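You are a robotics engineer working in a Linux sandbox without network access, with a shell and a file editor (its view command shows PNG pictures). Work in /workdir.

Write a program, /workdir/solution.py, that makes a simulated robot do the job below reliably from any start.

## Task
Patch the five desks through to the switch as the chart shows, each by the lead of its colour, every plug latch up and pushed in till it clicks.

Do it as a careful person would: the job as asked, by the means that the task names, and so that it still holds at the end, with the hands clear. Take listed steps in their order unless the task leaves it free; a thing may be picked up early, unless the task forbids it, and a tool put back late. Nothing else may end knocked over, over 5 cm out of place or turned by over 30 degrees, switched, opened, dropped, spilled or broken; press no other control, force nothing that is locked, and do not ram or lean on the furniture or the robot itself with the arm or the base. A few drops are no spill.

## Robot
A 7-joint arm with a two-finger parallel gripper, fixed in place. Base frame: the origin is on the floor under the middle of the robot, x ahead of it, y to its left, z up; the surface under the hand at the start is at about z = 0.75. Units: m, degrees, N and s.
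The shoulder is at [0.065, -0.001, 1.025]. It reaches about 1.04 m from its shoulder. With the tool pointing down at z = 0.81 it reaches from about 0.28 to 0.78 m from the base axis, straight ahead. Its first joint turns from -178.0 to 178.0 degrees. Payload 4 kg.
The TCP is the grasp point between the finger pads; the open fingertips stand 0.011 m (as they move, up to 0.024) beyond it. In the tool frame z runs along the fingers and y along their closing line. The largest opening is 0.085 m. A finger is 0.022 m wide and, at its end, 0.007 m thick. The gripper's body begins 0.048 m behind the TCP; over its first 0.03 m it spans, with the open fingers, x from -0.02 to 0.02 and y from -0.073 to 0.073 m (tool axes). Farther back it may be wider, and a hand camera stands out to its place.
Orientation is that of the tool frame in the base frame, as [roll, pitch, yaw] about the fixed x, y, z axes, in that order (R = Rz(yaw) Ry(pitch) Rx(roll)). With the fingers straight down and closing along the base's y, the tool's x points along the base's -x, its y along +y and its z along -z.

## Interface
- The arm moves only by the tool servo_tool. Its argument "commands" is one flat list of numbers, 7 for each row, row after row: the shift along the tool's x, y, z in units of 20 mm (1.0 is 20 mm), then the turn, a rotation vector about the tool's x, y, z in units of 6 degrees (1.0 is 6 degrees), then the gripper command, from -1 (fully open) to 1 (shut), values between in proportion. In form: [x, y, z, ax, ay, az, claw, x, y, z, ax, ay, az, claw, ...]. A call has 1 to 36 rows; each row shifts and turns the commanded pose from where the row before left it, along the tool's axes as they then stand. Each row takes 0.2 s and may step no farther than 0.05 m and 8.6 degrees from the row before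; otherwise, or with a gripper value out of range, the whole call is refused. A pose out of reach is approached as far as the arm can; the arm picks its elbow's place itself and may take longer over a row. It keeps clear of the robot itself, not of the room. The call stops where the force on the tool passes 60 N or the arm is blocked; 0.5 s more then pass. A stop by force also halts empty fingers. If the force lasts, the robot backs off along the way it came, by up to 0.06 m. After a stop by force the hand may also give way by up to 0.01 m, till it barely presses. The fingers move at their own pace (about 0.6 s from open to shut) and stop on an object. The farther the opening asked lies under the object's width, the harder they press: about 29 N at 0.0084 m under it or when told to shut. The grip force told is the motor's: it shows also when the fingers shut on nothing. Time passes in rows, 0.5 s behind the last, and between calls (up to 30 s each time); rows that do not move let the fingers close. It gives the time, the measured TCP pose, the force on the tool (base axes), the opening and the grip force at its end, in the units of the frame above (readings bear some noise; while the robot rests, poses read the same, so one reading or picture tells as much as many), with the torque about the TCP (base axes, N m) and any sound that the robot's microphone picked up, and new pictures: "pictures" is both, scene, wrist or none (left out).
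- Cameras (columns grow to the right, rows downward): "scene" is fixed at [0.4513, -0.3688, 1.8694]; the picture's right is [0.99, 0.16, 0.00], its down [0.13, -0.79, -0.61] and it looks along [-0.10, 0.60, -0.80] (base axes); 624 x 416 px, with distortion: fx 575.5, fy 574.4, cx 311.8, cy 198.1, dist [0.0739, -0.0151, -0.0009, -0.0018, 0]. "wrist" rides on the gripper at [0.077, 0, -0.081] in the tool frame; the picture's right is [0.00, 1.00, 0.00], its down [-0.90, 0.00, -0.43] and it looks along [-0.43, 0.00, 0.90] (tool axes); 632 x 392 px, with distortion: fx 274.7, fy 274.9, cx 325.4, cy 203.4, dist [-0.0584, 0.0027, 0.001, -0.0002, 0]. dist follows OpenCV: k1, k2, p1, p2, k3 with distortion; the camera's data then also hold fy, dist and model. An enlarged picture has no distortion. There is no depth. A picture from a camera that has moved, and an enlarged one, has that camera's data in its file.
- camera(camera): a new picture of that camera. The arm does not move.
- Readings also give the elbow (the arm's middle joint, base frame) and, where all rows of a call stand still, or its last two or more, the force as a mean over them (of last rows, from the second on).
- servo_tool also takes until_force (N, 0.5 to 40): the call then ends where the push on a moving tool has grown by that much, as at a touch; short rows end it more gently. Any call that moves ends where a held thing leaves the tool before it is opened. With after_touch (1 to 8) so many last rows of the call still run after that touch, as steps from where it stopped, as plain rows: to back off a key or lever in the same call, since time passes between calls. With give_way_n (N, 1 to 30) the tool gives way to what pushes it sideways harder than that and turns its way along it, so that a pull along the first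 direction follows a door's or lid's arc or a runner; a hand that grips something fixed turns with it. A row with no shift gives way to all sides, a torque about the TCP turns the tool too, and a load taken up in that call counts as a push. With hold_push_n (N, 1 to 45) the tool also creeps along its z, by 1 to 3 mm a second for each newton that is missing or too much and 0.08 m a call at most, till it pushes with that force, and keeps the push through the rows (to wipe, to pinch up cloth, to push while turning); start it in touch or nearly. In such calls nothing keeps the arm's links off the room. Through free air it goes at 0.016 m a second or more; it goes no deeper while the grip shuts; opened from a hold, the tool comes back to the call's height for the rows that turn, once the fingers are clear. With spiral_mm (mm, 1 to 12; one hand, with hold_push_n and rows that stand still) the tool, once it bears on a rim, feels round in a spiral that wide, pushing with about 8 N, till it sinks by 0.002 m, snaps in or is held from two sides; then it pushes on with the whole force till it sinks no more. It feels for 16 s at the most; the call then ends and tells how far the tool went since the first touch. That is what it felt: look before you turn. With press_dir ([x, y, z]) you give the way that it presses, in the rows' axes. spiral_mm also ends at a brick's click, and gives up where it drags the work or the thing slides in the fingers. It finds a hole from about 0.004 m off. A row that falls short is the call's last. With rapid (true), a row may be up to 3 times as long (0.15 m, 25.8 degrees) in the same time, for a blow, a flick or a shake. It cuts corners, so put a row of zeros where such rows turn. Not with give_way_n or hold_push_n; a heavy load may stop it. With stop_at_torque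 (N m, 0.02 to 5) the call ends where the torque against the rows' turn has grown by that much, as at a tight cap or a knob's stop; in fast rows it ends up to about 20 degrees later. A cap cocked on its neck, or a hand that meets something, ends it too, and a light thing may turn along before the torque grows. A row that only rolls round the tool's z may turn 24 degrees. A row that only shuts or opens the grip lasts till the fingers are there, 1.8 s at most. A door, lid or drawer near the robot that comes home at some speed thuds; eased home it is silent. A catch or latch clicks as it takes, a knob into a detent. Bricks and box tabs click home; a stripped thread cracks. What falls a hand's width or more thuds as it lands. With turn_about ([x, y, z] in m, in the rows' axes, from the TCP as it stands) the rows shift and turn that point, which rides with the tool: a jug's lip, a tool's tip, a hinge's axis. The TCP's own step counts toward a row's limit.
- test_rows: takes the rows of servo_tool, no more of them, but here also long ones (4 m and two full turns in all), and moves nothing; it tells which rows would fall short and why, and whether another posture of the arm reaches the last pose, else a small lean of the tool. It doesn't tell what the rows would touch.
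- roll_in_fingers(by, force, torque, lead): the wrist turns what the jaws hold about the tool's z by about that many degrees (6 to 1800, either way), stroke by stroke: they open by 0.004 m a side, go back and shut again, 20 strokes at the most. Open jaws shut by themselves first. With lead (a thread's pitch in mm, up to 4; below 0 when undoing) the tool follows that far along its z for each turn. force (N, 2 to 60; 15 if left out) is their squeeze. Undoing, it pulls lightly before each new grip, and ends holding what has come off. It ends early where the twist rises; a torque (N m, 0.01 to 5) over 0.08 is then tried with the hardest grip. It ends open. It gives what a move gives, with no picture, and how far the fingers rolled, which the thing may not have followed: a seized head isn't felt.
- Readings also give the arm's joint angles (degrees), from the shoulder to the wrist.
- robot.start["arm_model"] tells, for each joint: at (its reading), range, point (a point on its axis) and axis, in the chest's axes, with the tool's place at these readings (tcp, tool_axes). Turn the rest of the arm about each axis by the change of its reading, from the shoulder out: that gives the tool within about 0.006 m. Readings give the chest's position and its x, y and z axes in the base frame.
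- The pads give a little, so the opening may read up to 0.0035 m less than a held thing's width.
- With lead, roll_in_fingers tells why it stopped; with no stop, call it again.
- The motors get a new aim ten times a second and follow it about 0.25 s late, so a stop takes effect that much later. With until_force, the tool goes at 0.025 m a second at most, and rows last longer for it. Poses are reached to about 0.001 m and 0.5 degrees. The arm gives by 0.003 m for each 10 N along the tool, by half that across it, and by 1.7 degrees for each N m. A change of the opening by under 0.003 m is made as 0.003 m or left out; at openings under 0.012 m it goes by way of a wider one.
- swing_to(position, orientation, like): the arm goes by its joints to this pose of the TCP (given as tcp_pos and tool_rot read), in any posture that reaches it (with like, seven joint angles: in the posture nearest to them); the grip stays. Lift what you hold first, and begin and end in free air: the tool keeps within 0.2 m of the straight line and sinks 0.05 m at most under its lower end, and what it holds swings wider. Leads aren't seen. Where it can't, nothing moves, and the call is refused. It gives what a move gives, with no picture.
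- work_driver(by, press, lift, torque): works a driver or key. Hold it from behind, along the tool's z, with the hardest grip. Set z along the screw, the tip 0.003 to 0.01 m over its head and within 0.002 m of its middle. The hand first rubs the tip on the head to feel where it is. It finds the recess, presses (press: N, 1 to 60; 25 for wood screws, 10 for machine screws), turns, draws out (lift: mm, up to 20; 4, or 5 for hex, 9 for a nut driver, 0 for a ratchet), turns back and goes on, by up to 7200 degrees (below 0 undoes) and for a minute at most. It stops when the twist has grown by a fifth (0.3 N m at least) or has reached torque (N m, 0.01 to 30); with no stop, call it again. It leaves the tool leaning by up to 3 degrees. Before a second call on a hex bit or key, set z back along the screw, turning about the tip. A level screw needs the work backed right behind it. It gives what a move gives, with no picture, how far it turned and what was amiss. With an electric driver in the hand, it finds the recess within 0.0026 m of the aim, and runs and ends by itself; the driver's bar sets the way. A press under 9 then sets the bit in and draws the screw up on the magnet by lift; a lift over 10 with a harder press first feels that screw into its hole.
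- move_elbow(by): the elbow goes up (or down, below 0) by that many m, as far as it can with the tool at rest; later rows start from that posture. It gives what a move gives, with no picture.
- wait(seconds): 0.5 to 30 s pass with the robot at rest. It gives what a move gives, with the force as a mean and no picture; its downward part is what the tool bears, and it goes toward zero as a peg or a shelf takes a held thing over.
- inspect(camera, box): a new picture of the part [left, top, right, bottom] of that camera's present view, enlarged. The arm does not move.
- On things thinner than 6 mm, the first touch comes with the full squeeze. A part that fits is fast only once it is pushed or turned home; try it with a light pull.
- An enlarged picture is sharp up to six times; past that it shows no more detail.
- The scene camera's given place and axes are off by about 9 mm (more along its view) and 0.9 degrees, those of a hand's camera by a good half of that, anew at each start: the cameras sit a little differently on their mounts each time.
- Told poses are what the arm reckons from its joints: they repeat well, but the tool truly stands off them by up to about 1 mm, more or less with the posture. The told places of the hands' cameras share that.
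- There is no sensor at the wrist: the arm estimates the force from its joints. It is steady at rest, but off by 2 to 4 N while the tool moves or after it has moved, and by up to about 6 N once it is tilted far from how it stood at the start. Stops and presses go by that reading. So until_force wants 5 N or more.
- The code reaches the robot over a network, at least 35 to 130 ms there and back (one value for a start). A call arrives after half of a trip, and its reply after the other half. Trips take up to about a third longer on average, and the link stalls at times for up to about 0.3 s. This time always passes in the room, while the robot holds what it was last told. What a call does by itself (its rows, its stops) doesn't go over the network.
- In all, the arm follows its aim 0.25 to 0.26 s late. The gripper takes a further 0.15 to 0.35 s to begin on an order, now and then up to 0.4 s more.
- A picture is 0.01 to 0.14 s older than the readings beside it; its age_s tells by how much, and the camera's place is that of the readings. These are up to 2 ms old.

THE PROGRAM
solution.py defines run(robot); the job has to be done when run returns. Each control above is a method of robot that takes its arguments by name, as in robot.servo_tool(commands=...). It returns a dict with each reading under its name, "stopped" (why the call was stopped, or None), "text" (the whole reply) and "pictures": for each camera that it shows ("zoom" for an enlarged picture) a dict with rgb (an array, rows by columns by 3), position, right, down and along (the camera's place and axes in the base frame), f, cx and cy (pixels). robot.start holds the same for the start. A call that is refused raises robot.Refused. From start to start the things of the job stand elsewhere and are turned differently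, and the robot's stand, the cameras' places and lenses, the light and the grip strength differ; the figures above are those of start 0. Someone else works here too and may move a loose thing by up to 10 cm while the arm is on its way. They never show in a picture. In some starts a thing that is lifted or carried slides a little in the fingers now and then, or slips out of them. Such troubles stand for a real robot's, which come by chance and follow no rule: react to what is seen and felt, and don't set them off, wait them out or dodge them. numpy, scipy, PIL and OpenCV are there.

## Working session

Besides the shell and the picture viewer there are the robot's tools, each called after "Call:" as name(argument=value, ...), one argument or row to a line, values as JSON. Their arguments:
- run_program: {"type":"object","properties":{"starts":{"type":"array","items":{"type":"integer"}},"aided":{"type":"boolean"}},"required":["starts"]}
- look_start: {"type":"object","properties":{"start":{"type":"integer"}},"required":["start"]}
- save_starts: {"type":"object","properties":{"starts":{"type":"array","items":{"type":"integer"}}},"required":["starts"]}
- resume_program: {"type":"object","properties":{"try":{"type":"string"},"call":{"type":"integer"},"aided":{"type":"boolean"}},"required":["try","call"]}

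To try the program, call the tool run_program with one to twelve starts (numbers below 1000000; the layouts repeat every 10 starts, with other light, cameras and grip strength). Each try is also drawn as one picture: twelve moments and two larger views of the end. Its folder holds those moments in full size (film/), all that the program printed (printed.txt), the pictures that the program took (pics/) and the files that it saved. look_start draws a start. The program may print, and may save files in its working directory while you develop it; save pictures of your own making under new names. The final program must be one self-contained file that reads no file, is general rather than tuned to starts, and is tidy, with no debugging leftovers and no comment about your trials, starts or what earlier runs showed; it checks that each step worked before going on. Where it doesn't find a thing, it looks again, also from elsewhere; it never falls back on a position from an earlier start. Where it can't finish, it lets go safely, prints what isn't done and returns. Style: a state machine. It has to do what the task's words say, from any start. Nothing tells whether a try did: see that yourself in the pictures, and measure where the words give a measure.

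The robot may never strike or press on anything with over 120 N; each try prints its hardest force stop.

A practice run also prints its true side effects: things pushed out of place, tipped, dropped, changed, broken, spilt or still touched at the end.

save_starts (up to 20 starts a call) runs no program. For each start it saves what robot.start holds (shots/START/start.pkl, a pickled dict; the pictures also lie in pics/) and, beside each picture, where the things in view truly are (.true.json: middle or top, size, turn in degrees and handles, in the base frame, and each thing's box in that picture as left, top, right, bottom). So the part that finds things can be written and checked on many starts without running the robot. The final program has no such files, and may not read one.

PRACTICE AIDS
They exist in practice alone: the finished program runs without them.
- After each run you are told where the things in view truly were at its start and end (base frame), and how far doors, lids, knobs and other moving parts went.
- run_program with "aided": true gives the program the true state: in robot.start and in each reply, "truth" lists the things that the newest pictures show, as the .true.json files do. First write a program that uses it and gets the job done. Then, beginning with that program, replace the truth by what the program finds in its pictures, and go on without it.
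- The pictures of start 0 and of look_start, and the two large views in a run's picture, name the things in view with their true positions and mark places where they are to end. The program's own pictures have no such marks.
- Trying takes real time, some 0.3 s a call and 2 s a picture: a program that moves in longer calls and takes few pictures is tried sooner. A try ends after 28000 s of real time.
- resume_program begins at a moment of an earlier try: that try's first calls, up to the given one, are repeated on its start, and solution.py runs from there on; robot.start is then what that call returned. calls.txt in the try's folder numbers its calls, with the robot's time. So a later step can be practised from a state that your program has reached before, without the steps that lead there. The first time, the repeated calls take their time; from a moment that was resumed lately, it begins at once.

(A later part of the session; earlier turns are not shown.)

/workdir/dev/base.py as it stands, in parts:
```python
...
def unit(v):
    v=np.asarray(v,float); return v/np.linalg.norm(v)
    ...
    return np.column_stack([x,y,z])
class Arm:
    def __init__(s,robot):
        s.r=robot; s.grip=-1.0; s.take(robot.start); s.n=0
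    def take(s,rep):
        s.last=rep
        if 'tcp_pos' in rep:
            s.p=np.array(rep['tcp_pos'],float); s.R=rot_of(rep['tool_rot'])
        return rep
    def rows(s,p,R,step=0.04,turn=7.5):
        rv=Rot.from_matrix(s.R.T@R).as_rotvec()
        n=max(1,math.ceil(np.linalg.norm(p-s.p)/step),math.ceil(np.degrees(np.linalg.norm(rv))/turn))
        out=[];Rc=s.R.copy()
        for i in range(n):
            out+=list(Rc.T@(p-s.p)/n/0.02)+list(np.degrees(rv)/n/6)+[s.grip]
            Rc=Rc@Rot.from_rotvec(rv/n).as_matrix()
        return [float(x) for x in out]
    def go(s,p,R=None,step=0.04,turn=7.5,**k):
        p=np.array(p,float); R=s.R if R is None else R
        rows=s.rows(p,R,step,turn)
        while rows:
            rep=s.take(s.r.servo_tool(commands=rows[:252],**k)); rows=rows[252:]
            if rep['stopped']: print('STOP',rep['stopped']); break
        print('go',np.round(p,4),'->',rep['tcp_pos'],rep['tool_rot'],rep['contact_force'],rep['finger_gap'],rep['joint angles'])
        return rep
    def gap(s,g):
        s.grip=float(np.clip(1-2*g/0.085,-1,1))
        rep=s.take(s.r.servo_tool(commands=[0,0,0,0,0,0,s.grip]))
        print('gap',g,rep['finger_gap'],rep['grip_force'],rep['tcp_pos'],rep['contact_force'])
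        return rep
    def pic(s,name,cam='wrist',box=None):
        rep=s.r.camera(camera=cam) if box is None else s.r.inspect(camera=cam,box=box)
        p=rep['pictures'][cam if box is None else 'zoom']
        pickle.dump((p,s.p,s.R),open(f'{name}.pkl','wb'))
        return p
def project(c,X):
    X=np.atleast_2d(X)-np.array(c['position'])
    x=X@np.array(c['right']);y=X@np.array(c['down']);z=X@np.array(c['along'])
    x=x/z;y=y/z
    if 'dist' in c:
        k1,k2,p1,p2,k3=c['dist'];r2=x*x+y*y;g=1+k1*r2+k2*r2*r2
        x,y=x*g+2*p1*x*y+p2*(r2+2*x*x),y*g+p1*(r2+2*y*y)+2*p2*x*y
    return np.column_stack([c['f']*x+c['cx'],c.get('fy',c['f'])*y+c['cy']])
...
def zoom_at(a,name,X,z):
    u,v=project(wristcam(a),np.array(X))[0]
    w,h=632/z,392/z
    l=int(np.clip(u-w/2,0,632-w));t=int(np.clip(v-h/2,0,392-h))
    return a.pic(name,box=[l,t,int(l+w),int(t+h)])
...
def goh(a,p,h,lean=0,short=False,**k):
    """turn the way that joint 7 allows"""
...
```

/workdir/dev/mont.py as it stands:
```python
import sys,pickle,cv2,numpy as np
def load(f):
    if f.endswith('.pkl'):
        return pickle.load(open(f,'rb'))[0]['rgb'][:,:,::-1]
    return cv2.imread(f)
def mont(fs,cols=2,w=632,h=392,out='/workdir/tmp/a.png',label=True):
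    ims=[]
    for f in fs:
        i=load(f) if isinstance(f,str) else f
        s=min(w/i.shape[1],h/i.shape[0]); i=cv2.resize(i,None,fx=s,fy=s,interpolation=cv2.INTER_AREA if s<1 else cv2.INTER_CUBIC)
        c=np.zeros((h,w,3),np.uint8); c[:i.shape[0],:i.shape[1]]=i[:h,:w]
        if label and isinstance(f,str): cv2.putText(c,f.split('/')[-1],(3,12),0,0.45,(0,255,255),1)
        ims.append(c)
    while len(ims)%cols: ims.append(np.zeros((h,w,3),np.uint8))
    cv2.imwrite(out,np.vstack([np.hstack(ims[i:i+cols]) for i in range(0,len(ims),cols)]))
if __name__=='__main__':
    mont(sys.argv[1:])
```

```bash
cd /workdir; cat $(ls -d runs/* | tail -1)/printed.txt
```

```text
gap 0.014 0.0141 0.0 [0.1048, 0.3613, 1.1053] [-0.1, 0.2, 0.0]
go [0.4  0.5  0.85] -> [0.4012, 0.5005, 0.8503] [-180.0, -0.3, -134.9] [1.5, 1.4, 1.5] 0.0141 [53.8, 50.3, -3.6, 65.1, 3.0, 64.9, 167.6]
[0, 0, 0] 1 {} cmd [0. 0. 0.] err [ 1.27 -0.28  0.51] [180.0, -0.1, -134.9] [0.4, 1.0, 0.8] 5.4
[0, 0, 0] 1 {} cmd [0. 0. 0.] err [ 1.2  -0.21  0.31] [180.0, -0.1, -134.9] [0.4, 1.2, 0.8] 6.2
[ 1.27 -0.28  0.41]
[0, 0.3, 0] 1 {} cmd [0.  0.3 0. ] err [0.7  0.69 0.4 ] [180.0, -0.1, -134.9] [0.5, 0.8, 0.9] 9.6
[0, 0.3, 0] 1 {} cmd [0.  0.6 0. ] err [0.77 0.18 0.5 ] [180.0, -0.1, -134.9] [0.4, 0.8, 0.9] 10.4
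[0, 0.3, 0] 1 {} cmd [0.  0.9 0. ] err [ 0.77 -0.12  0.4 ] [180.0, -0.1, -134.9] [0.4, 0.7, 0.8] 11.2
[0, 0.3, 0] 1 {} cmd [0.  1.2 0. ] err [ 0.77 -0.42  0.4 ] [180.0, -0.1, -134.9] [0.5, 0.6, 1.0] 12.0
[0, 0.3, 0] 1 {} cmd [0.  1.5 0. ] err [1.06 0.69 0.31] [180.0, -0.1, -134.9] [1.0, 1.0, 1.0] 12.8
[0, 0.3, 0] 1 {} cmd [0.  1.8 0. ] err [0.98 0.18 0.41] [180.0, -0.1, -134.9] [0.9, 1.3, 1.1] 13.6
[0, -0.3, 0] 1 {} cmd [0.  1.5 0. ] err [0.98 0.48 0.31] [180.0, -0.1, -134.9] [0.8, 1.1, 1.1] 14.4
[0, -0.3, 0] 1 {} cmd [0.  1.2 0. ] err [0.98 0.78 0.31] [180.0, -0.1, -134.9] [0.8, 1.2, 0.8] 15.2
[0, -0.3, 0] 1 {} cmd [0.  0.9 0. ] err [ 0.7  -0.33  0.4 ] [180.0, -0.1, -134.9] [0.5, 1.8, 1.1] 16.0
[0, -0.3, 0] 1 {} cmd [0.  0.6 0. ] err [0.7  0.11 0.3 ] [180.0, -0.1, -134.9] [0.6, 1.8, 1.0] 16.8
[0, -0.3, 0] 1 {} cmd [0.  0.3 0. ] err [0.78 0.34 0.3 ] [180.0, -0.1, -134.9] [0.6, 1.7, 1.0] 17.6
[0, -0.3, 0] 1 {} cmd [ 0. -0.  0.] err [0.77 0.64 0.4 ] [180.0, -0.1, -134.9] [0.6, 1.8, 0.8] 18.4
[0, 0, 0.3] 1 {} cmd [ 0.  -0.   0.3] err [0.78 0.64 0.  ] [180.0, -0.1, -134.9] [0.4, 1.9, 0.9] 19.2
[0, 0, 0.3] 1 {} cmd [ 0.  -0.   0.6] err [ 0.78  0.64 -0.3 ] [180.0, -0.1, -134.9] [0.5, 1.8, 0.9] 20.0
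[0, 0, 0.3] 1 {} cmd [ 0.  -0.   0.9] err [ 0.78  0.64 -0.6 ] [180.0, -0.1, -134.9] [0.5, 1.7, 0.8] 20.8
[0, 0, 0.3] 1 {} cmd [ 0.  -0.   1.2] err [ 1.34 -0.35  0.51] [180.0, -0.1, -134.9] [0.5, 1.7, 0.7] 21.6
[0, 0, -0.3] 1 {} cmd [ 0.  -0.   0.9] err [ 1.19 -0.21  0.61] [180.0, -0.1, -134.9] [0.7, 1.9, 0.7] 22.4
[0, 0, -0.3] 1 {} cmd [ 0.  -0.   0.6] err [ 1.06 -0.21 -0.19] [180.0, -0.1, -134.9] [0.7, 2.2, 1.0] 23.2
[0, 0, -0.3] 1 {} cmd [ 0.  -0.   0.3] err [ 1.06 -0.21  0.11] [180.0, -0.1, -134.9] [0.8, 2.0, 1.0] 24.0
[0, 0, -0.3] 1 {} cmd [ 0. -0. -0.] err [ 1.06 -0.21  0.41] [180.0, -0.1, -134.9] [0.9, 2.0, 0.9] 24.8
[-9, 0, 0] 1 {} cmd [-9. -0. -0.] err [ 1.08  0.27 -0.54] [180.0, -0.1, -134.9] [0.6, 0.8, 0.4] 25.6
[-9, 0, 0] 1 {} cmd [-18.  -0.  -0.] err [ 0.89  0.25 -0.09] [180.0, -0.1, -134.9] [1.2, 0.9, 0.4] 26.5
[-9, 0, 0] 1 {} cmd [-27.  -0.  -0.] err [ 1.05 -0.54 -0.54] [180.0, -0.1, -134.9] [0.7, 2.2, 0.4] 27.5
[0, 0, 0] 1 {} cmd [-27.  -0.  -0.] err [ 1.05 -0.4  -0.74] [180.0, -0.1, -134.9] [0.5, 2.2, 0.6] 28.3
[27, 0, 0] 1 {} cmd [ 0. -0. -0.] err [1.13 0.43 0.31] [180.0, 0.0, -134.9] [0.4, 2.5, -0.5] 29.1
[0, 0, 0] 1 {} cmd [ 0. -0. -0.] err [ 0.92 -0.07 -0.2 ] [180.0, -0.1, -134.9] [0.4, 2.2, -0.7] 29.9
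[0, 0, 0] 5 {} cmd [ 0. -0. -0.] err [ 0.92 -0.07 -0.2 ] [180.0, -0.1, -134.9] [0.5, 2.4, -0.8] 31.5
[-27, 0, 0] 9 {} cmd [-27.  -0.  -0.] err [ 0.9  -0.26  0.66] [180.0, -0.2, -134.9] [-0.6, 1.0, 2.1] 33.9
[27, 0, 0] 9 {} cmd [ 0. -0. -0.] err [1.55 0.43 0.11] [180.0, -0.1, -134.9] [-0.6, 1.7, 0.1] 36.2
[-27, 0, 0] 27 {} cmd [-27.  -0.  -0.] err [ 1.33  0.31 -0.23] [180.0, -0.1, -134.9] [-1.6, 1.4, 0.6] 42.2
[27, 0, 0] 27 {} cmd [ 0. -0. -0.] err [0.42 0.43 0.1 ] [180.0, -0.1, -134.9] [0.4, 1.7, 3.2] 48.2
[0, 30, 0] 1 {} cmd [ 0. 30. -0.] err [ 0.8  -0.02 -0.1 ] [180.0, -0.1, -134.9] [-0.6, -0.3, 1.8] 49.8
[0, -30, 0] 1 {} cmd [ 0.  0. -0.] err [ 0.78 -0.07  0.1 ] [179.8, -0.1, -134.8] [-0.5, 0.8, 0.8] 50.6
[0, 0, -30] 1 {} cmd [  0.   0. -30.] err [1.07 0.64 0.81] [-180.0, -0.1, -134.9] [0.8, 1.1, -0.4] 52.1
[0, 0, 30] 1 {} cmd [0. 0. 0.] err [ 0.57  0.57 -0.5 ] [-180.0, 0.0, -134.9] [0.2, 2.5, 2.0] 53.1
[0, 0, 0] 1 {} cmd [0. 0. 0.] err [0.92 0.21 0.4 ] [-180.0, -0.1, -134.9] [0.9, 2.7, 1.7] 53.9
[-10, 0, 0] 1 {'until_force': 10} cmd [-10.   0.   0.] err [ 1.37 -0.58  0.75] [-180.0, -0.1, -134.9] [0.6, 1.8, 2.0] 55.0
[10, 0, 0] 1 {'until_force': 10} cmd [0. 0. 0.] err [ 1.41 -0.28  0.01] [-180.0, 0.0, -134.9] [1.1, 1.0, 2.2] 56.0
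[0, 0, 0] 1 {} cmd [0. 0. 0.] err [ 1.2  -0.35  0.11] [-180.0, -0.1, -134.9] [1.2, 1.2, 2.0] 56.8
```

```bash
cd /workdir; python3 - <<'EOF'
s=open('dev/base.py').read()
s=s.replace("""        s.r=robot; s.grip=-1.0; s.take(robot.start); s.n=0""","""        s.r=robot; s.grip=-1.0; s.take(robot.start); s.n=0; s.cp=s.p.copy(); s.cR=s.R.copy()""")
a=s.index("    def rows(");b=s.index("    def gap(")
s=s[:a]+'''    def rows(s,p,R,step=0.04,turn=7.5):
        rv=Rot.from_matrix(s.cR.T@R).as_rotvec()
        n=max(1,math.ceil(np.linalg.norm(p-s.cp)/step),math.ceil(np.degrees(np.linalg.norm(rv))/turn))
        out=[];Rc=s.cR.copy()
        for i in range(n):
            out+=list(Rc.T@(p-s.cp)/n/0.02)+list(np.degrees(rv)/n/6)+[s.grip]
            Rc=Rc@Rot.from_rotvec(rv/n).as_matrix()
        return [float(x) for x in out]
    def sync(s): s.cp=s.p.copy(); s.cR=s.R.copy()
    def go(s,p,R=None,step=0.04,turn=7.5,**k):
        p=np.array(p,float); R=s.cR if R is None else R
        rows=s.rows(p,R,step,turn);p0=s.cp.copy()
        while rows:
            rep=s.take(s.r.servo_tool(commands=rows[:252],**k)); rows=rows[252:]
            if rep['stopped']: break
        if rep['stopped'] and 'row\\'s line' in rep['stopped']:
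            d=unit(p-p0);s.cp=p0+d*((s.p-p0)@d)
        elif rep['stopped']: s.sync();print('STOP',rep['stopped'])
        else:
            s.cp=p.copy();s.cR=R.copy()
            if np.linalg.norm(rep['contact_force'])<5:
                s.cp+=0.3*(s.p-p);s.cR=R@Rot.from_rotvec(0.3*Rot.from_matrix(R.T@s.R).as_rotvec()).as_matrix()
        if V: print('go',np.round(p,4),'->',rep['tcp_pos'],rep['tool_rot'],rep['contact_force'],rep['finger_gap'],rep['joint angles'])
        return rep
'''+s[b:]
s=s.replace("class Arm:","V=False\nclass Arm:")
open('dev/base.py','w').write(s)
EOF
cat > dev/e5.py <<'EOF'
def run(robot):
    a=Arm(robot)
    B={'D':(0.3752,0.563,0.788),'S':(0.5887,0.3506,0.7885)}
    def jack(b,i):
        cx,cy,yaw=B[b];n=np.array([np.cos(yaw),np.sin(yaw),0]);t=np.array([n[1],-n[0],0])
        return np.array([cx,cy,0.780])+t*(i-2.5)*0.0381,n,t,math.degrees(yaw)
    a.gap(0.028)
    c=[0.392,0.475];h=-43
    d=np.array([math.cos(math.radians(h)),math.sin(math.radians(h)),0])
    g=np.array([c[0],c[1],0.7755])-d*0.005
    goh(a,g+[0,0,0.1],h)
    a.go(g+[0,0,0.02]);a.go(g-[0,0,0.01],until_force=6);print('touch',a.p);zt=a.p[2];a.go(a.cp+[0,0,0.001])
    a.gap(0.0);zg=a.p[2];zoom_at(a,'heldz',a.p+a.R@[-0.008,0,0.019],4)
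    a.go(g+[0,0,0.06],step=0.015)
    J,n,t,yaw=jack('D',2)
    P=J-n*(0.0315+0.005);P[2]=zg+0.024
    goh(a,P-n*0.03+[0,0,0.04],yaw,short=True,step=0.02,turn=5)
    a.go(P-n*0.01+[0,0,0.04]);a.pic('up');zoom_at(a,'upz',J,2)
    a.go(P-n*0.01);zoom_at(a,'z',J,4)
    F=np.array([n,t,[0,0,1]])
    for dy,dz in [(y,0) for y in(-3,-2,-1,0,1,2,3)]+[(0,z) for z in(-3,-2,-1,1,2,3)]+[(y,z) for y in(-1.5,1.5) for z in (-1.5,1.5)]:
        Q=P+t*dy*1e-3+[0,0,dz*1e-3]
        a.go(Q);p1=F@(a.p-P)*1e3
        rep=a.go(Q+n*0.012,step=0.002,until_force=6)
        print(dy,dz,np.round(p1,1),np.round(F@(a.p-P)*1e3,1),np.round(F@rep['contact_force'],1),bool(rep['stopped']),rep['tool_rot'],[k for k in rep if 'sound' in k])
        zoom_at(a,f't{dy}_{dz}',J,4)
        a.go(Q)
    a.go(P+t*0.002+[0,0,0.002]);a.go(a.cp+n*0.01,step=0.002,until_force=6)
    rep=a.take(robot.servo_tool(commands=[0,0,0,0,0,0,1]*10,hold_push_n=25,spiral_mm=5,press_dir=[-1,0,0]));print(rep['text']);print(rep.keys());a.sync()
    print(np.round(F@(a.p-P)*1e3,1))
    zoom_at(a,'in',J,4)
    a.gap(0.028);a.go(a.p+[0,0,0.08]);a.pic('after');zoom_at(a,'afterz',J,3)
    goh(a,[0.42,0.40,1.05],35);a.pic('ov')
    print([t for t in robot.camera(camera='wrist')['truth'] if 'red plug' in t['name']])
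EOF
cat dev/base.py dev/e5.py > solution.py
```

```text
(no output)
```

Call:
run_program(
  starts=[0],
  aided=true,
)

```text
start 0: the program ran to its end; ended at 91 s after 93 calls; force stops 0; side effects: none; picture: runs/006_start0/film.png
truly, at the start (base frame, m): yellow patch lead middle [0.587, 0.305, 0.753]; yellow plug middle [0.453, 0.385, 0.756], turned 62.0 degrees; yellow plug middle [0.472, 0.422, 0.756], turned 62.0 degrees; blue patch lead middle [0.447, 0.111, 0.753]; blue plug middle [0.34, 0.232, 0.756], turned 34.0 degrees; blue plug middle [0.375, 0.255, 0.756], turned 34.0 degrees; red patch lead middle [0.26, 0.569, 0.753]; red plug middle [0.363, 0.444, 0.756], turned -133.0 degrees; red plug middle [0.392, 0.475, 0.756], turned -133.0 degrees; green patch lead middle [0.116, 0.514, 0.753]; green plug middle [0.257, 0.434, 0.756], turned -112.0 degrees; green plug middle [0.272, 0.473, 0.756], turned -112.0 degrees; orange patch lead middle [0.147, 0.363, 0.752]; orange plug middle [0.287, 0.282, 0.756], turned -113.0 degrees; orange plug middle [0.303, 0.321, 0.756], turned -113.0 degrees
truly, at the end (base frame, m): yellow patch lead middle [0.587, 0.305, 0.753]; yellow plug middle [0.453, 0.385, 0.756], turned 62.0 degrees; yellow plug middle [0.472, 0.422, 0.756], turned 62.0 degrees; blue patch lead middle [0.447, 0.111, 0.753]; blue plug middle [0.34, 0.232, 0.756], turned 34.0 degrees; blue plug middle [0.375, 0.255, 0.756], turned 34.0 degrees; red patch lead middle [0.203, 0.537, 0.758]; red plug middle [0.343, 0.464, 0.756], turned -112.0 degrees; red plug middle [0.351, 0.568, 0.78], turned -45.0 degrees; green patch lead middle [0.116, 0.514, 0.753]; green plug middle [0.257, 0.434, 0.756], turned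 -112.0 degrees; green plug middle [0.272, 0.473, 0.756], turned -112.0 degrees; orange patch lead middle [0.147, 0.363, 0.752]; orange plug middle [0.287, 0.282, 0.756], turned -113.0 degrees; orange plug middle [0.303, 0.321, 0.756], turned -113.0 degrees; patch chart middle [0.615, 0.625, 0.883], turned -45.0 degrees
5 -1.5  2.5] True [-179.6, -0.2, -135.0] []
1 0 [-0.2  1.4 -0.2] [8.8 0.2 0. ] [ 0.2 -3.8  0.1] True [-179.7, -0.2, -134.9] []
2 0 [-0.4  1.5 -0.2] [4.5 1.8 0.1] [-0.2 -0.6  0.7] True [-179.6, -0.2, -135.0] []
3 0 [ 0.3  3.5 -0.1] [4.4 2.6 0. ] [ 0.9 -1.6  0.4] True [-179.6, -0.5, -135.1] []
0 -3 [-0.1 -0.1 -2.7] [ 4.7 -0.2 -3.7] [ 1.1 -1.8  1.1] True [-180.0, -0.2, -135.1] []
0 -2 [ 0.3 -0.2 -2. ] [ 5.2 -0.2 -0.9] [-0.6 -1.3  2.9] True [-180.0, -0.1, -135.1] []
0 -1 [ 0.2  0.1 -1.4] [ 5.6  0.4 -0.4] [ 1.4 -0.8  1.2] True [-180.0, -0.2, -135.1] []
0 1 [-0.  -0.1  1.1] [ 8.5 -0.5 -0.2] [ 0.5 -0.9  0.6] True [-179.7, 0.0, -135.1] []
0 2 [-0.1 -0.1  2.2] [4.4 0.2 2.3] [-0.8 -2.5  1.2] True [-179.7, 0.0, -135.1] []
0 3 [-0.  -0.5  3.3] [ 4.4 -0.2  2.8] [-0.1 -1.8  1.9] True [-179.6, -0.3, -135.1] []
-1.5 -1.5 [ 0.1 -1.7 -1.8] [ 5.2 -1.2 -0.7] [ 1.4 -1.6  1.1] True [-179.9, -0.2, -135.2] []
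-1.5 1.5 [ 0.1 -1.4  1.8] [ 6.3 -0.7  0.2] [ 1.3 -1.   0.6] True [-179.9, -0.4, -135.2] []
1.5 -1.5 [-0.5  1.3 -2. ] [ 4.5  1.5 -1.5] [ 0.7 -2.8  2.4] True [-179.8, -0.5, -135.3] []
1.5 1.5 [0.3 1.5 1.4] [4.4 1.9 1.2] [ 1.1 -2.5  1.6] True [-179.9, -0.1, -134.9] []
time_s: 85.6
tcp_pos: [0.3497, 0.5648, 0.8005]
tool_rot: [-179.8, -3.4, -135.0]
contact_force: [0.3, 1.2, 0.0]
mean force: [-7.38, -6.05, 2.72]
torque: [-0.19, 0.09, 0.18]
finger_gap: 0.0141
grip_force: 28.7
joint angles: [56.6, 61.1, -15.2, 53.2, 13.1, 70.4, 155.8]
elbow: [0.2673, 0.304, 1.2301]
joints allow a turn about the tool's z of: [360.0, -30.0]
the tool went since the first touch: [0.0092, 0.012, -0.0017]
chest position: [-0.0, 0.0002, 1.0248]
chest axes: [[1.0, 0.0, 0.0], [0.0, 1.0, 0.0], [0.0, 0.0, 1.0]]
heard: snap
stopped in row 10: it sank and bears again, or is held from two sides; the commanded pose is now the measured one
dict_keys(['stopped', 'text', 'time_s', 'tcp_pos', 'tool_rot', 'contact_force', 'mean force', 'torque', 'finger_gap', 'grip_force', 'joint angles', 'elbow', "joints allow a turn about the tool's z of", 'the tool went since the first touch', 'chest position', 'chest axes', 'heard', 'stopped in row 10', 'truth', 'pictures'])
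[19.8 -0.3  0.4]
gap 0.028 0.0279 0.2 [0.3497, 0.5648, 0.8006] [0.7, 1.3, 0.5]
[{'name': 'red plug', 'centre': [0.343, 0.464, 0.756], 'size': [0.014, 0.012, 0.053], 'yaw': -112.0, 'tilt': 90, 'foot_top_z': [0.75, 0.762]}, {'name': 'red plug', 'centre': [0.351, 0.568, 0.78], 'size': [0.014, 0.012, 0.053], 'yaw': -45.0, 'tilt': 89, 'foot_top_z': [0.774, 0.787]}]
```

```bash
cd /workdir; cd $(ls -d runs/* | tail -1); cat printed.txt | head -24;  python3 ../../dev/mont.py upz.pkl z.pkl t0_0.pkl in.pkl afterz.pkl ov.pkl
```

```text
gap 0.028 0.0279 0.0 [0.1048, 0.3613, 1.1053] [-0.1, 0.0, 0.1]
touch [0.3883 0.4779 0.775 ]
gap 0.0 0.0141 28.3 [0.3885, 0.4783, 0.7761] [0.0, 0.7, 1.6]
-3 0 [-0.4 -3.  -0.4] [ 4.5 -3.  -0.5] [ 0.1 -0.6  0.7] True [-179.6, -0.4, -135.0] []
-2 0 [ 0.3 -1.9 -0.2] [ 4.6 -1.7  0. ] [-0.5 -1.2  1.1] True [-180.0, -0.3, -135.0] []
-1 0 [-0.4 -1.1 -0.5] [ 8.8 -0.3  0.1] [ 1.2 -1.2  0.6] True [-179.6, -0.2, -135.1] []
0 0 [ 0.1 -0.3  0.1] [ 8.1 -0.3  0.2] [-0.5 -1.5  2.5] True [-179.6, -0.2, -135.0] []
1 0 [-0.2  1.4 -0.2] [8.8 0.2 0. ] [ 0.2 -3.8  0.1] True [-179.7, -0.2, -134.9] []
2 0 [-0.4  1.5 -0.2] [4.5 1.8 0.1] [-0.2 -0.6  0.7] True [-179.6, -0.2, -135.0] []
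3 0 [ 0.3  3.5 -0.1] [4.4 2.6 0. ] [ 0.9 -1.6  0.4] True [-179.6, -0.5, -135.1] []
0 -3 [-0.1 -0.1 -2.7] [ 4.7 -0.2 -3.7] [ 1.1 -1.8  1.1] True [-180.0, -0.2, -135.1] []
0 -2 [ 0.3 -0.2 -2. ] [ 5.2 -0.2 -0.9] [-0.6 -1.3  2.9] True [-180.0, -0.1, -135.1] []
0 -1 [ 0.2  0.1 -1.4] [ 5.6  0.4 -0.4] [ 1.4 -0.8  1.2] True [-180.0, -0.2, -135.1] []
0 1 [-0.  -0.1  1.1] [ 8.5 -0.5 -0.2] [ 0.5 -0.9  0.6] True [-179.7, 0.0, -135.1] []
0 2 [-0.1 -0.1  2.2] [4.4 0.2 2.3] [-0.8 -2.5  1.2] True [-179.7, 0.0, -135.1] []
0 3 [-0.  -0.5  3.3] [ 4.4 -0.2  2.8] [-0.1 -1.8  1.9] True [-179.6, -0.3, -135.1] []
-1.5 -1.5 [ 0.1 -1.7 -1.8] [ 5.2 -1.2 -0.7] [ 1.4 -1.6  1.1] True [-179.9, -0.2, -135.2] []
-1.5 1.5 [ 0.1 -1.4  1.8] [ 6.3 -0.7  0.2] [ 1.3 -1.   0.6] True [-179.9, -0.4, -135.2] []
1.5 -1.5 [-0.5  1.3 -2. ] [ 4.5  1.5 -1.5] [ 0.7 -2.8  2.4] True [-179.8, -0.5, -135.3] []
1.5 1.5 [0.3 1.5 1.4] [4.4 1.9 1.2] [ 1.1 -2.5  1.6] True [-179.9, -0.1, -134.9] []
time_s: 85.6
tcp_pos: [0.3497, 0.5648, 0.8005]
tool_rot: [-179.8, -3.4, -135.0]
contact_force: [0.3, 1.2, 0.0]
```

View /workdir/tmp/a.png

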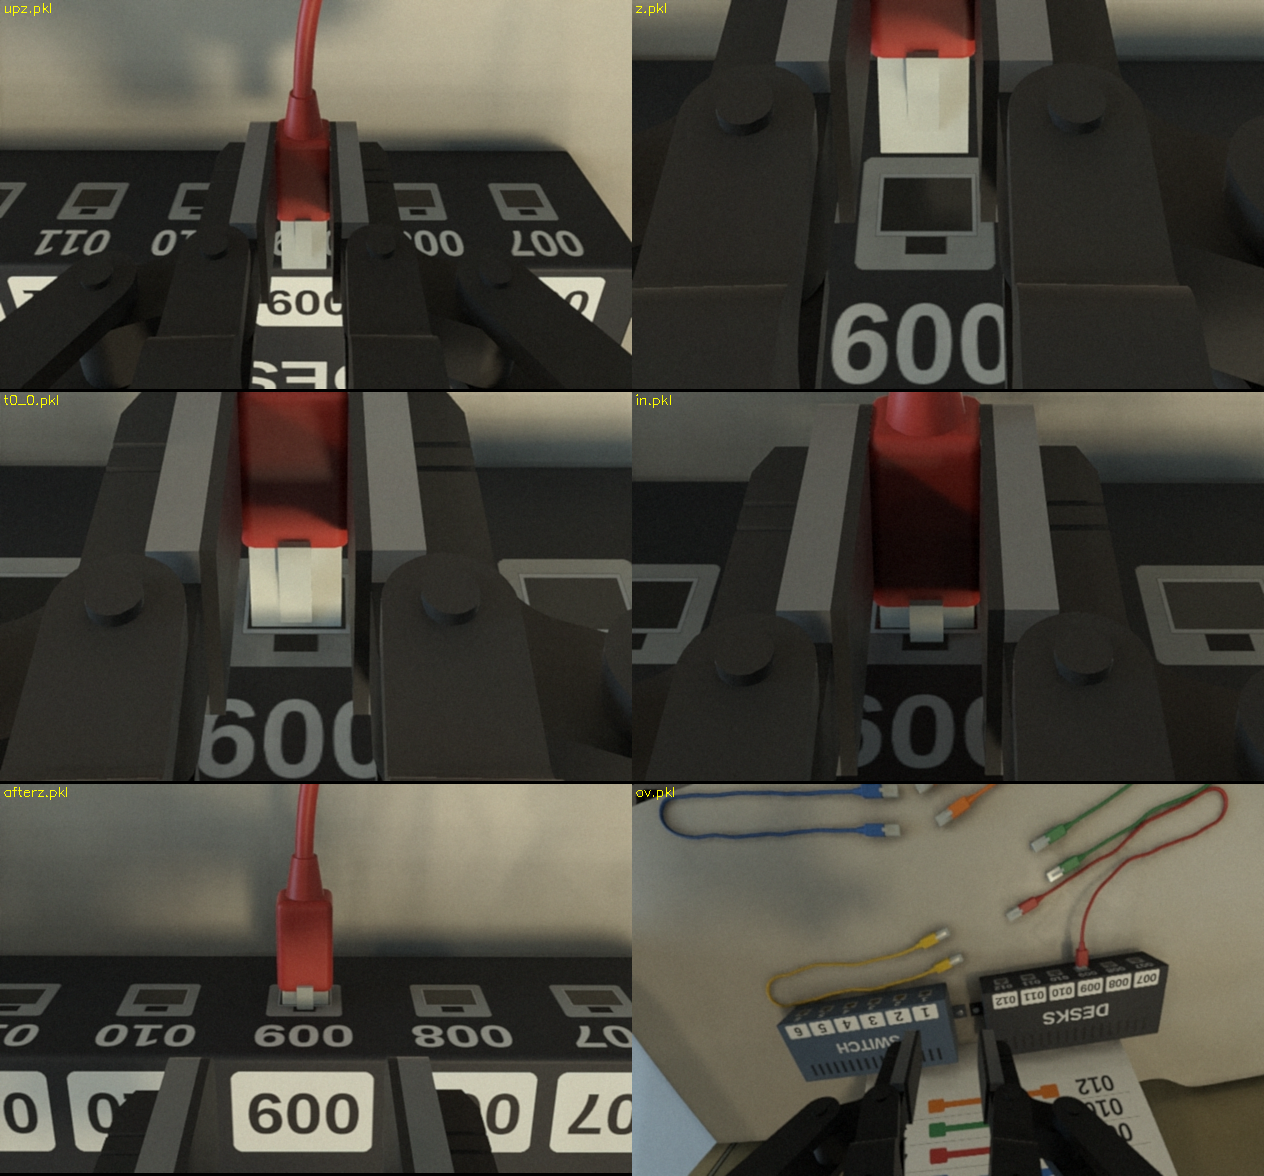

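```bash
cd /workdir/dev; cat > col.py <<'EOF'
from base import *
import json,colorsys
for s in range(20):
    d=pickle.load(open(f'../shots/{s}/start.pkl','rb'));c=d['pictures']['wrist'];im=c['rgb'].astype(float)
    T=json.load(open(f'../shots/{s}/pics/000_wrist.true.json'))['things']
    P=np.array([t['centre'] for t in T if 'plug' in t['name']])
    if not len(P):continue
    uv=project(c,P.mean(0)+np.random.randn(500,3)*[.05,.05,0]).astype(int);uv=uv[(uv>0).all(1)&(uv[:,0]<632)&(uv[:,1]<260)]
    if len(uv)<20: continue
    w=np.median(im[uv[:,1],uv[:,0]],0);out={}
    for t in T:
        if 'plug' not in t['name']:continue
        l,tp,r,b=t['box'];p=im[max(tp,0):b,max(l,0):r].reshape(-1,3)/w
        if len(p)<30:continue
        ch=p.max(1)-p.min(1);p=p[np.argsort(-ch)[:len(p)//6]].mean(0)
        h,sa,v=colorsys.rgb_to_hsv(*p);out[t['name'][:3]]=(int(h*360),round(float(sa),2),round(float(v),2))
    print(s,w,out)
EOF
python3 col.py
```

```text
0 [125. 121. 102.] {'yel': (47, 0.65, 1.02), 'blu': (219, 0.59, 0.89), 'red': (2, 0.63, 0.79), 'gre': (137, 0.43, 0.69), 'ora': (23, 0.7, 1.1)}
1 [161. 152. 131.] {'yel': (46, 0.68, 1.12), 'blu': (218, 0.49, 0.81), 'red': (2, 0.61, 0.76), 'gre': (127, 0.3, 0.65), 'ora': (24, 0.69, 1.18)}
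2 [194. 190. 169.] {'yel': (47, 0.72, 1.05), 'blu': (219, 0.59, 0.86), 'red': (2, 0.59, 0.79), 'gre': (36, 0.32, 0.58), 'ora': (24, 0.65, 1.06)}Traceback (most recent call last):
  File "/workdir/dev/col.py", line 13, in <module>
    l,tp,r,b=t['box'];p=im[max(tp,0):b,max(l,0):r].reshape(-1,3)/w
             ~^^^^^^^
KeyError: 'box'
```

```bash
cd /workdir/dev; sed -i "s/if 'plug' not in t\['name'\]:continue/if 'plug' not in t['name'] or 'box' not in t:continue/" col.py; python3 col.py; python3 - <<'EOF'
import pickle,numpy as np,colorsys
im=pickle.load(open('/workdir/runs/003_start0/cz.pkl','rb'))[0]['rgb'].astype(float)
w=im[100:110,250:350].mean((0,1));print(w)
for y in (139,176,211,245,277):
    p=im[y-2:y+3,280:330].mean((0,1))/w;print(np.round(colorsys.rgb_to_hsv(*p),3)*[360,1,1])
EOF
```

```text
0 [126. 121. 102.] {'yel': (47, 0.64, 1.01), 'blu': (219, 0.59, 0.89), 'red': (2, 0.63, 0.78), 'gre': (138, 0.43, 0.69), 'ora': (23, 0.69, 1.1)}
1 [162.5 151.  131. ] {'yel': (48, 0.68, 1.1), 'blu': (218, 0.51, 0.83), 'red': (2, 0.6, 0.75), 'gre': (129, 0.32, 0.66), 'ora': (25, 0.68, 1.17)}
2 [195. 191. 169.] {'yel': (47, 0.71, 1.04), 'blu': (219, 0.59, 0.86), 'red': (2, 0.59, 0.78), 'gre': (36, 0.32, 0.58), 'ora': (24, 0.65, 1.05)}
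3 [191. 179. 159.] {'yel': (46, 0.51, 1.1), 'blu': (220, 0.51, 0.96), 'red': (2, 0.6, 0.81), 'gre': (138, 0.38, 0.71), 'ora': (22, 0.6, 1.16)}
5 [174. 160. 131.] {'yel': (47, 0.65, 1.1), 'blu': (220, 0.55, 0.91), 'red': (2, 0.61, 0.82), 'gre': (163, 0.23, 1.01), 'ora': (24, 0.64, 1.11)}
6 [158.5 149.  133. ] {'yel': (47, 0.68, 0.94), 'blu': (219, 0.59, 0.88), 'red': (1, 0.6, 0.88), 'gre': (82, 0.19, 0.8), 'ora': (24, 0.66, 1.15)}
7 [122. 128. 119.] {'yel': (44, 0.66, 1.08), 'blu': (221, 0.56, 0.97), 'red': (0, 0.63, 0.88), 'gre': (139, 0.4, 0.69), 'ora': (22, 0.66, 1.23)}
8 [152. 139. 120.] {'yel': (47, 0.62, 1.02), 'blu': (220, 0.54, 0.91), 'red': (2, 0.63, 0.78), 'gre': (136, 0.42, 0.71), 'ora': (24, 0.67, 1.09)}
9 [136. 131. 114.] {'yel': (46, 0.66, 1.17), 'blu': (220, 0.59, 0.99), 'red': (1, 0.59, 0.83), 'gre': (138, 0.38, 0.76), 'ora': (21, 0.59, 1.18)}
10 [170. 163. 143.] {'yel': (47, 0.67, 1.02), 'blu': (219, 0.61, 0.91), 'red': (2, 0.55, 0.77), 'gre': (350, 0.22, 0.6), 'ora': (208, 0.08, 1.02)}
11 [177.  162.5 139. ] {'yel': (48, 0.63, 1.14), 'blu': (218, 0.46, 0.81), 'red': (1, 0.55, 0.74), 'gre': (125, 0.24, 0.6), 'ora': (22, 0.57, 1.09)}
12 [129. 119. 100.] {'yel': (46, 0.67, 1.04), 'blu': (220, 0.62, 0.89), 'red': (1, 0.57, 0.85), 'gre': (25, 0.36, 0.64), 'ora': (24, 0.69, 1.12)}
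14 [138. 136. 125.] {'yel': (47, 0.63, 1.15), 'blu': (220, 0.55, 0.99), 'red': (0, 0.54, 0.88), 'gre': (139, 0.4, 0.73), 'ora': (22, 0.64, 1.12)}
15 [151. 145. 123.] {'yel': (47, 0.6, 1.06), 'blu': (220, 0.54, 0.87), 'red': (2, 0.64, 0.76), 'gre': (138, 0.41, 0.7), 'ora': (23, 0.68, 1.13)}
16 [191.  167.  136.5] {'yel': (47, 0.64, 0.95), 'blu': (220, 0.54, 0.81), 'red': (2, 0.6, 0.87), 'gre': (108, 0.28, 0.71), 'ora': (24, 0.67, 1.12)}
17 [152. 145. 130.] {'yel': (46, 0.64, 1.04), 'blu': (221, 0.51, 0.92), 'red': (1, 0.6, 0.82), 'gre': (137, 0.39, 0.67), 'ora': (22, 0.6, 1.08)}
18 [161. 153. 140.] {'yel': (46, 0.62, 1.0), 'blu': (219, 0.56, 0.88), 'red': (1, 0.61, 0.78), 'gre': (137, 0.42, 0.7), 'ora': (23, 0.66, 1.09)}
19 [168. 149. 119.] {'yel': (47, 0.66, 1.12), 'blu': (220, 0.58, 0.95), 'red': (1, 0.59, 0.78), 'gre': (138, 0.37, 0.76), 'ora': (22, 0.6, 1.17)}
[131.655 128.387 111.641]
[25.56   0.775  0.997]
[137.52    0.492   0.628]
[2.16  0.668 0.833]
[218.52    0.68    0.845]
[48.24   0.741  1.066]
```

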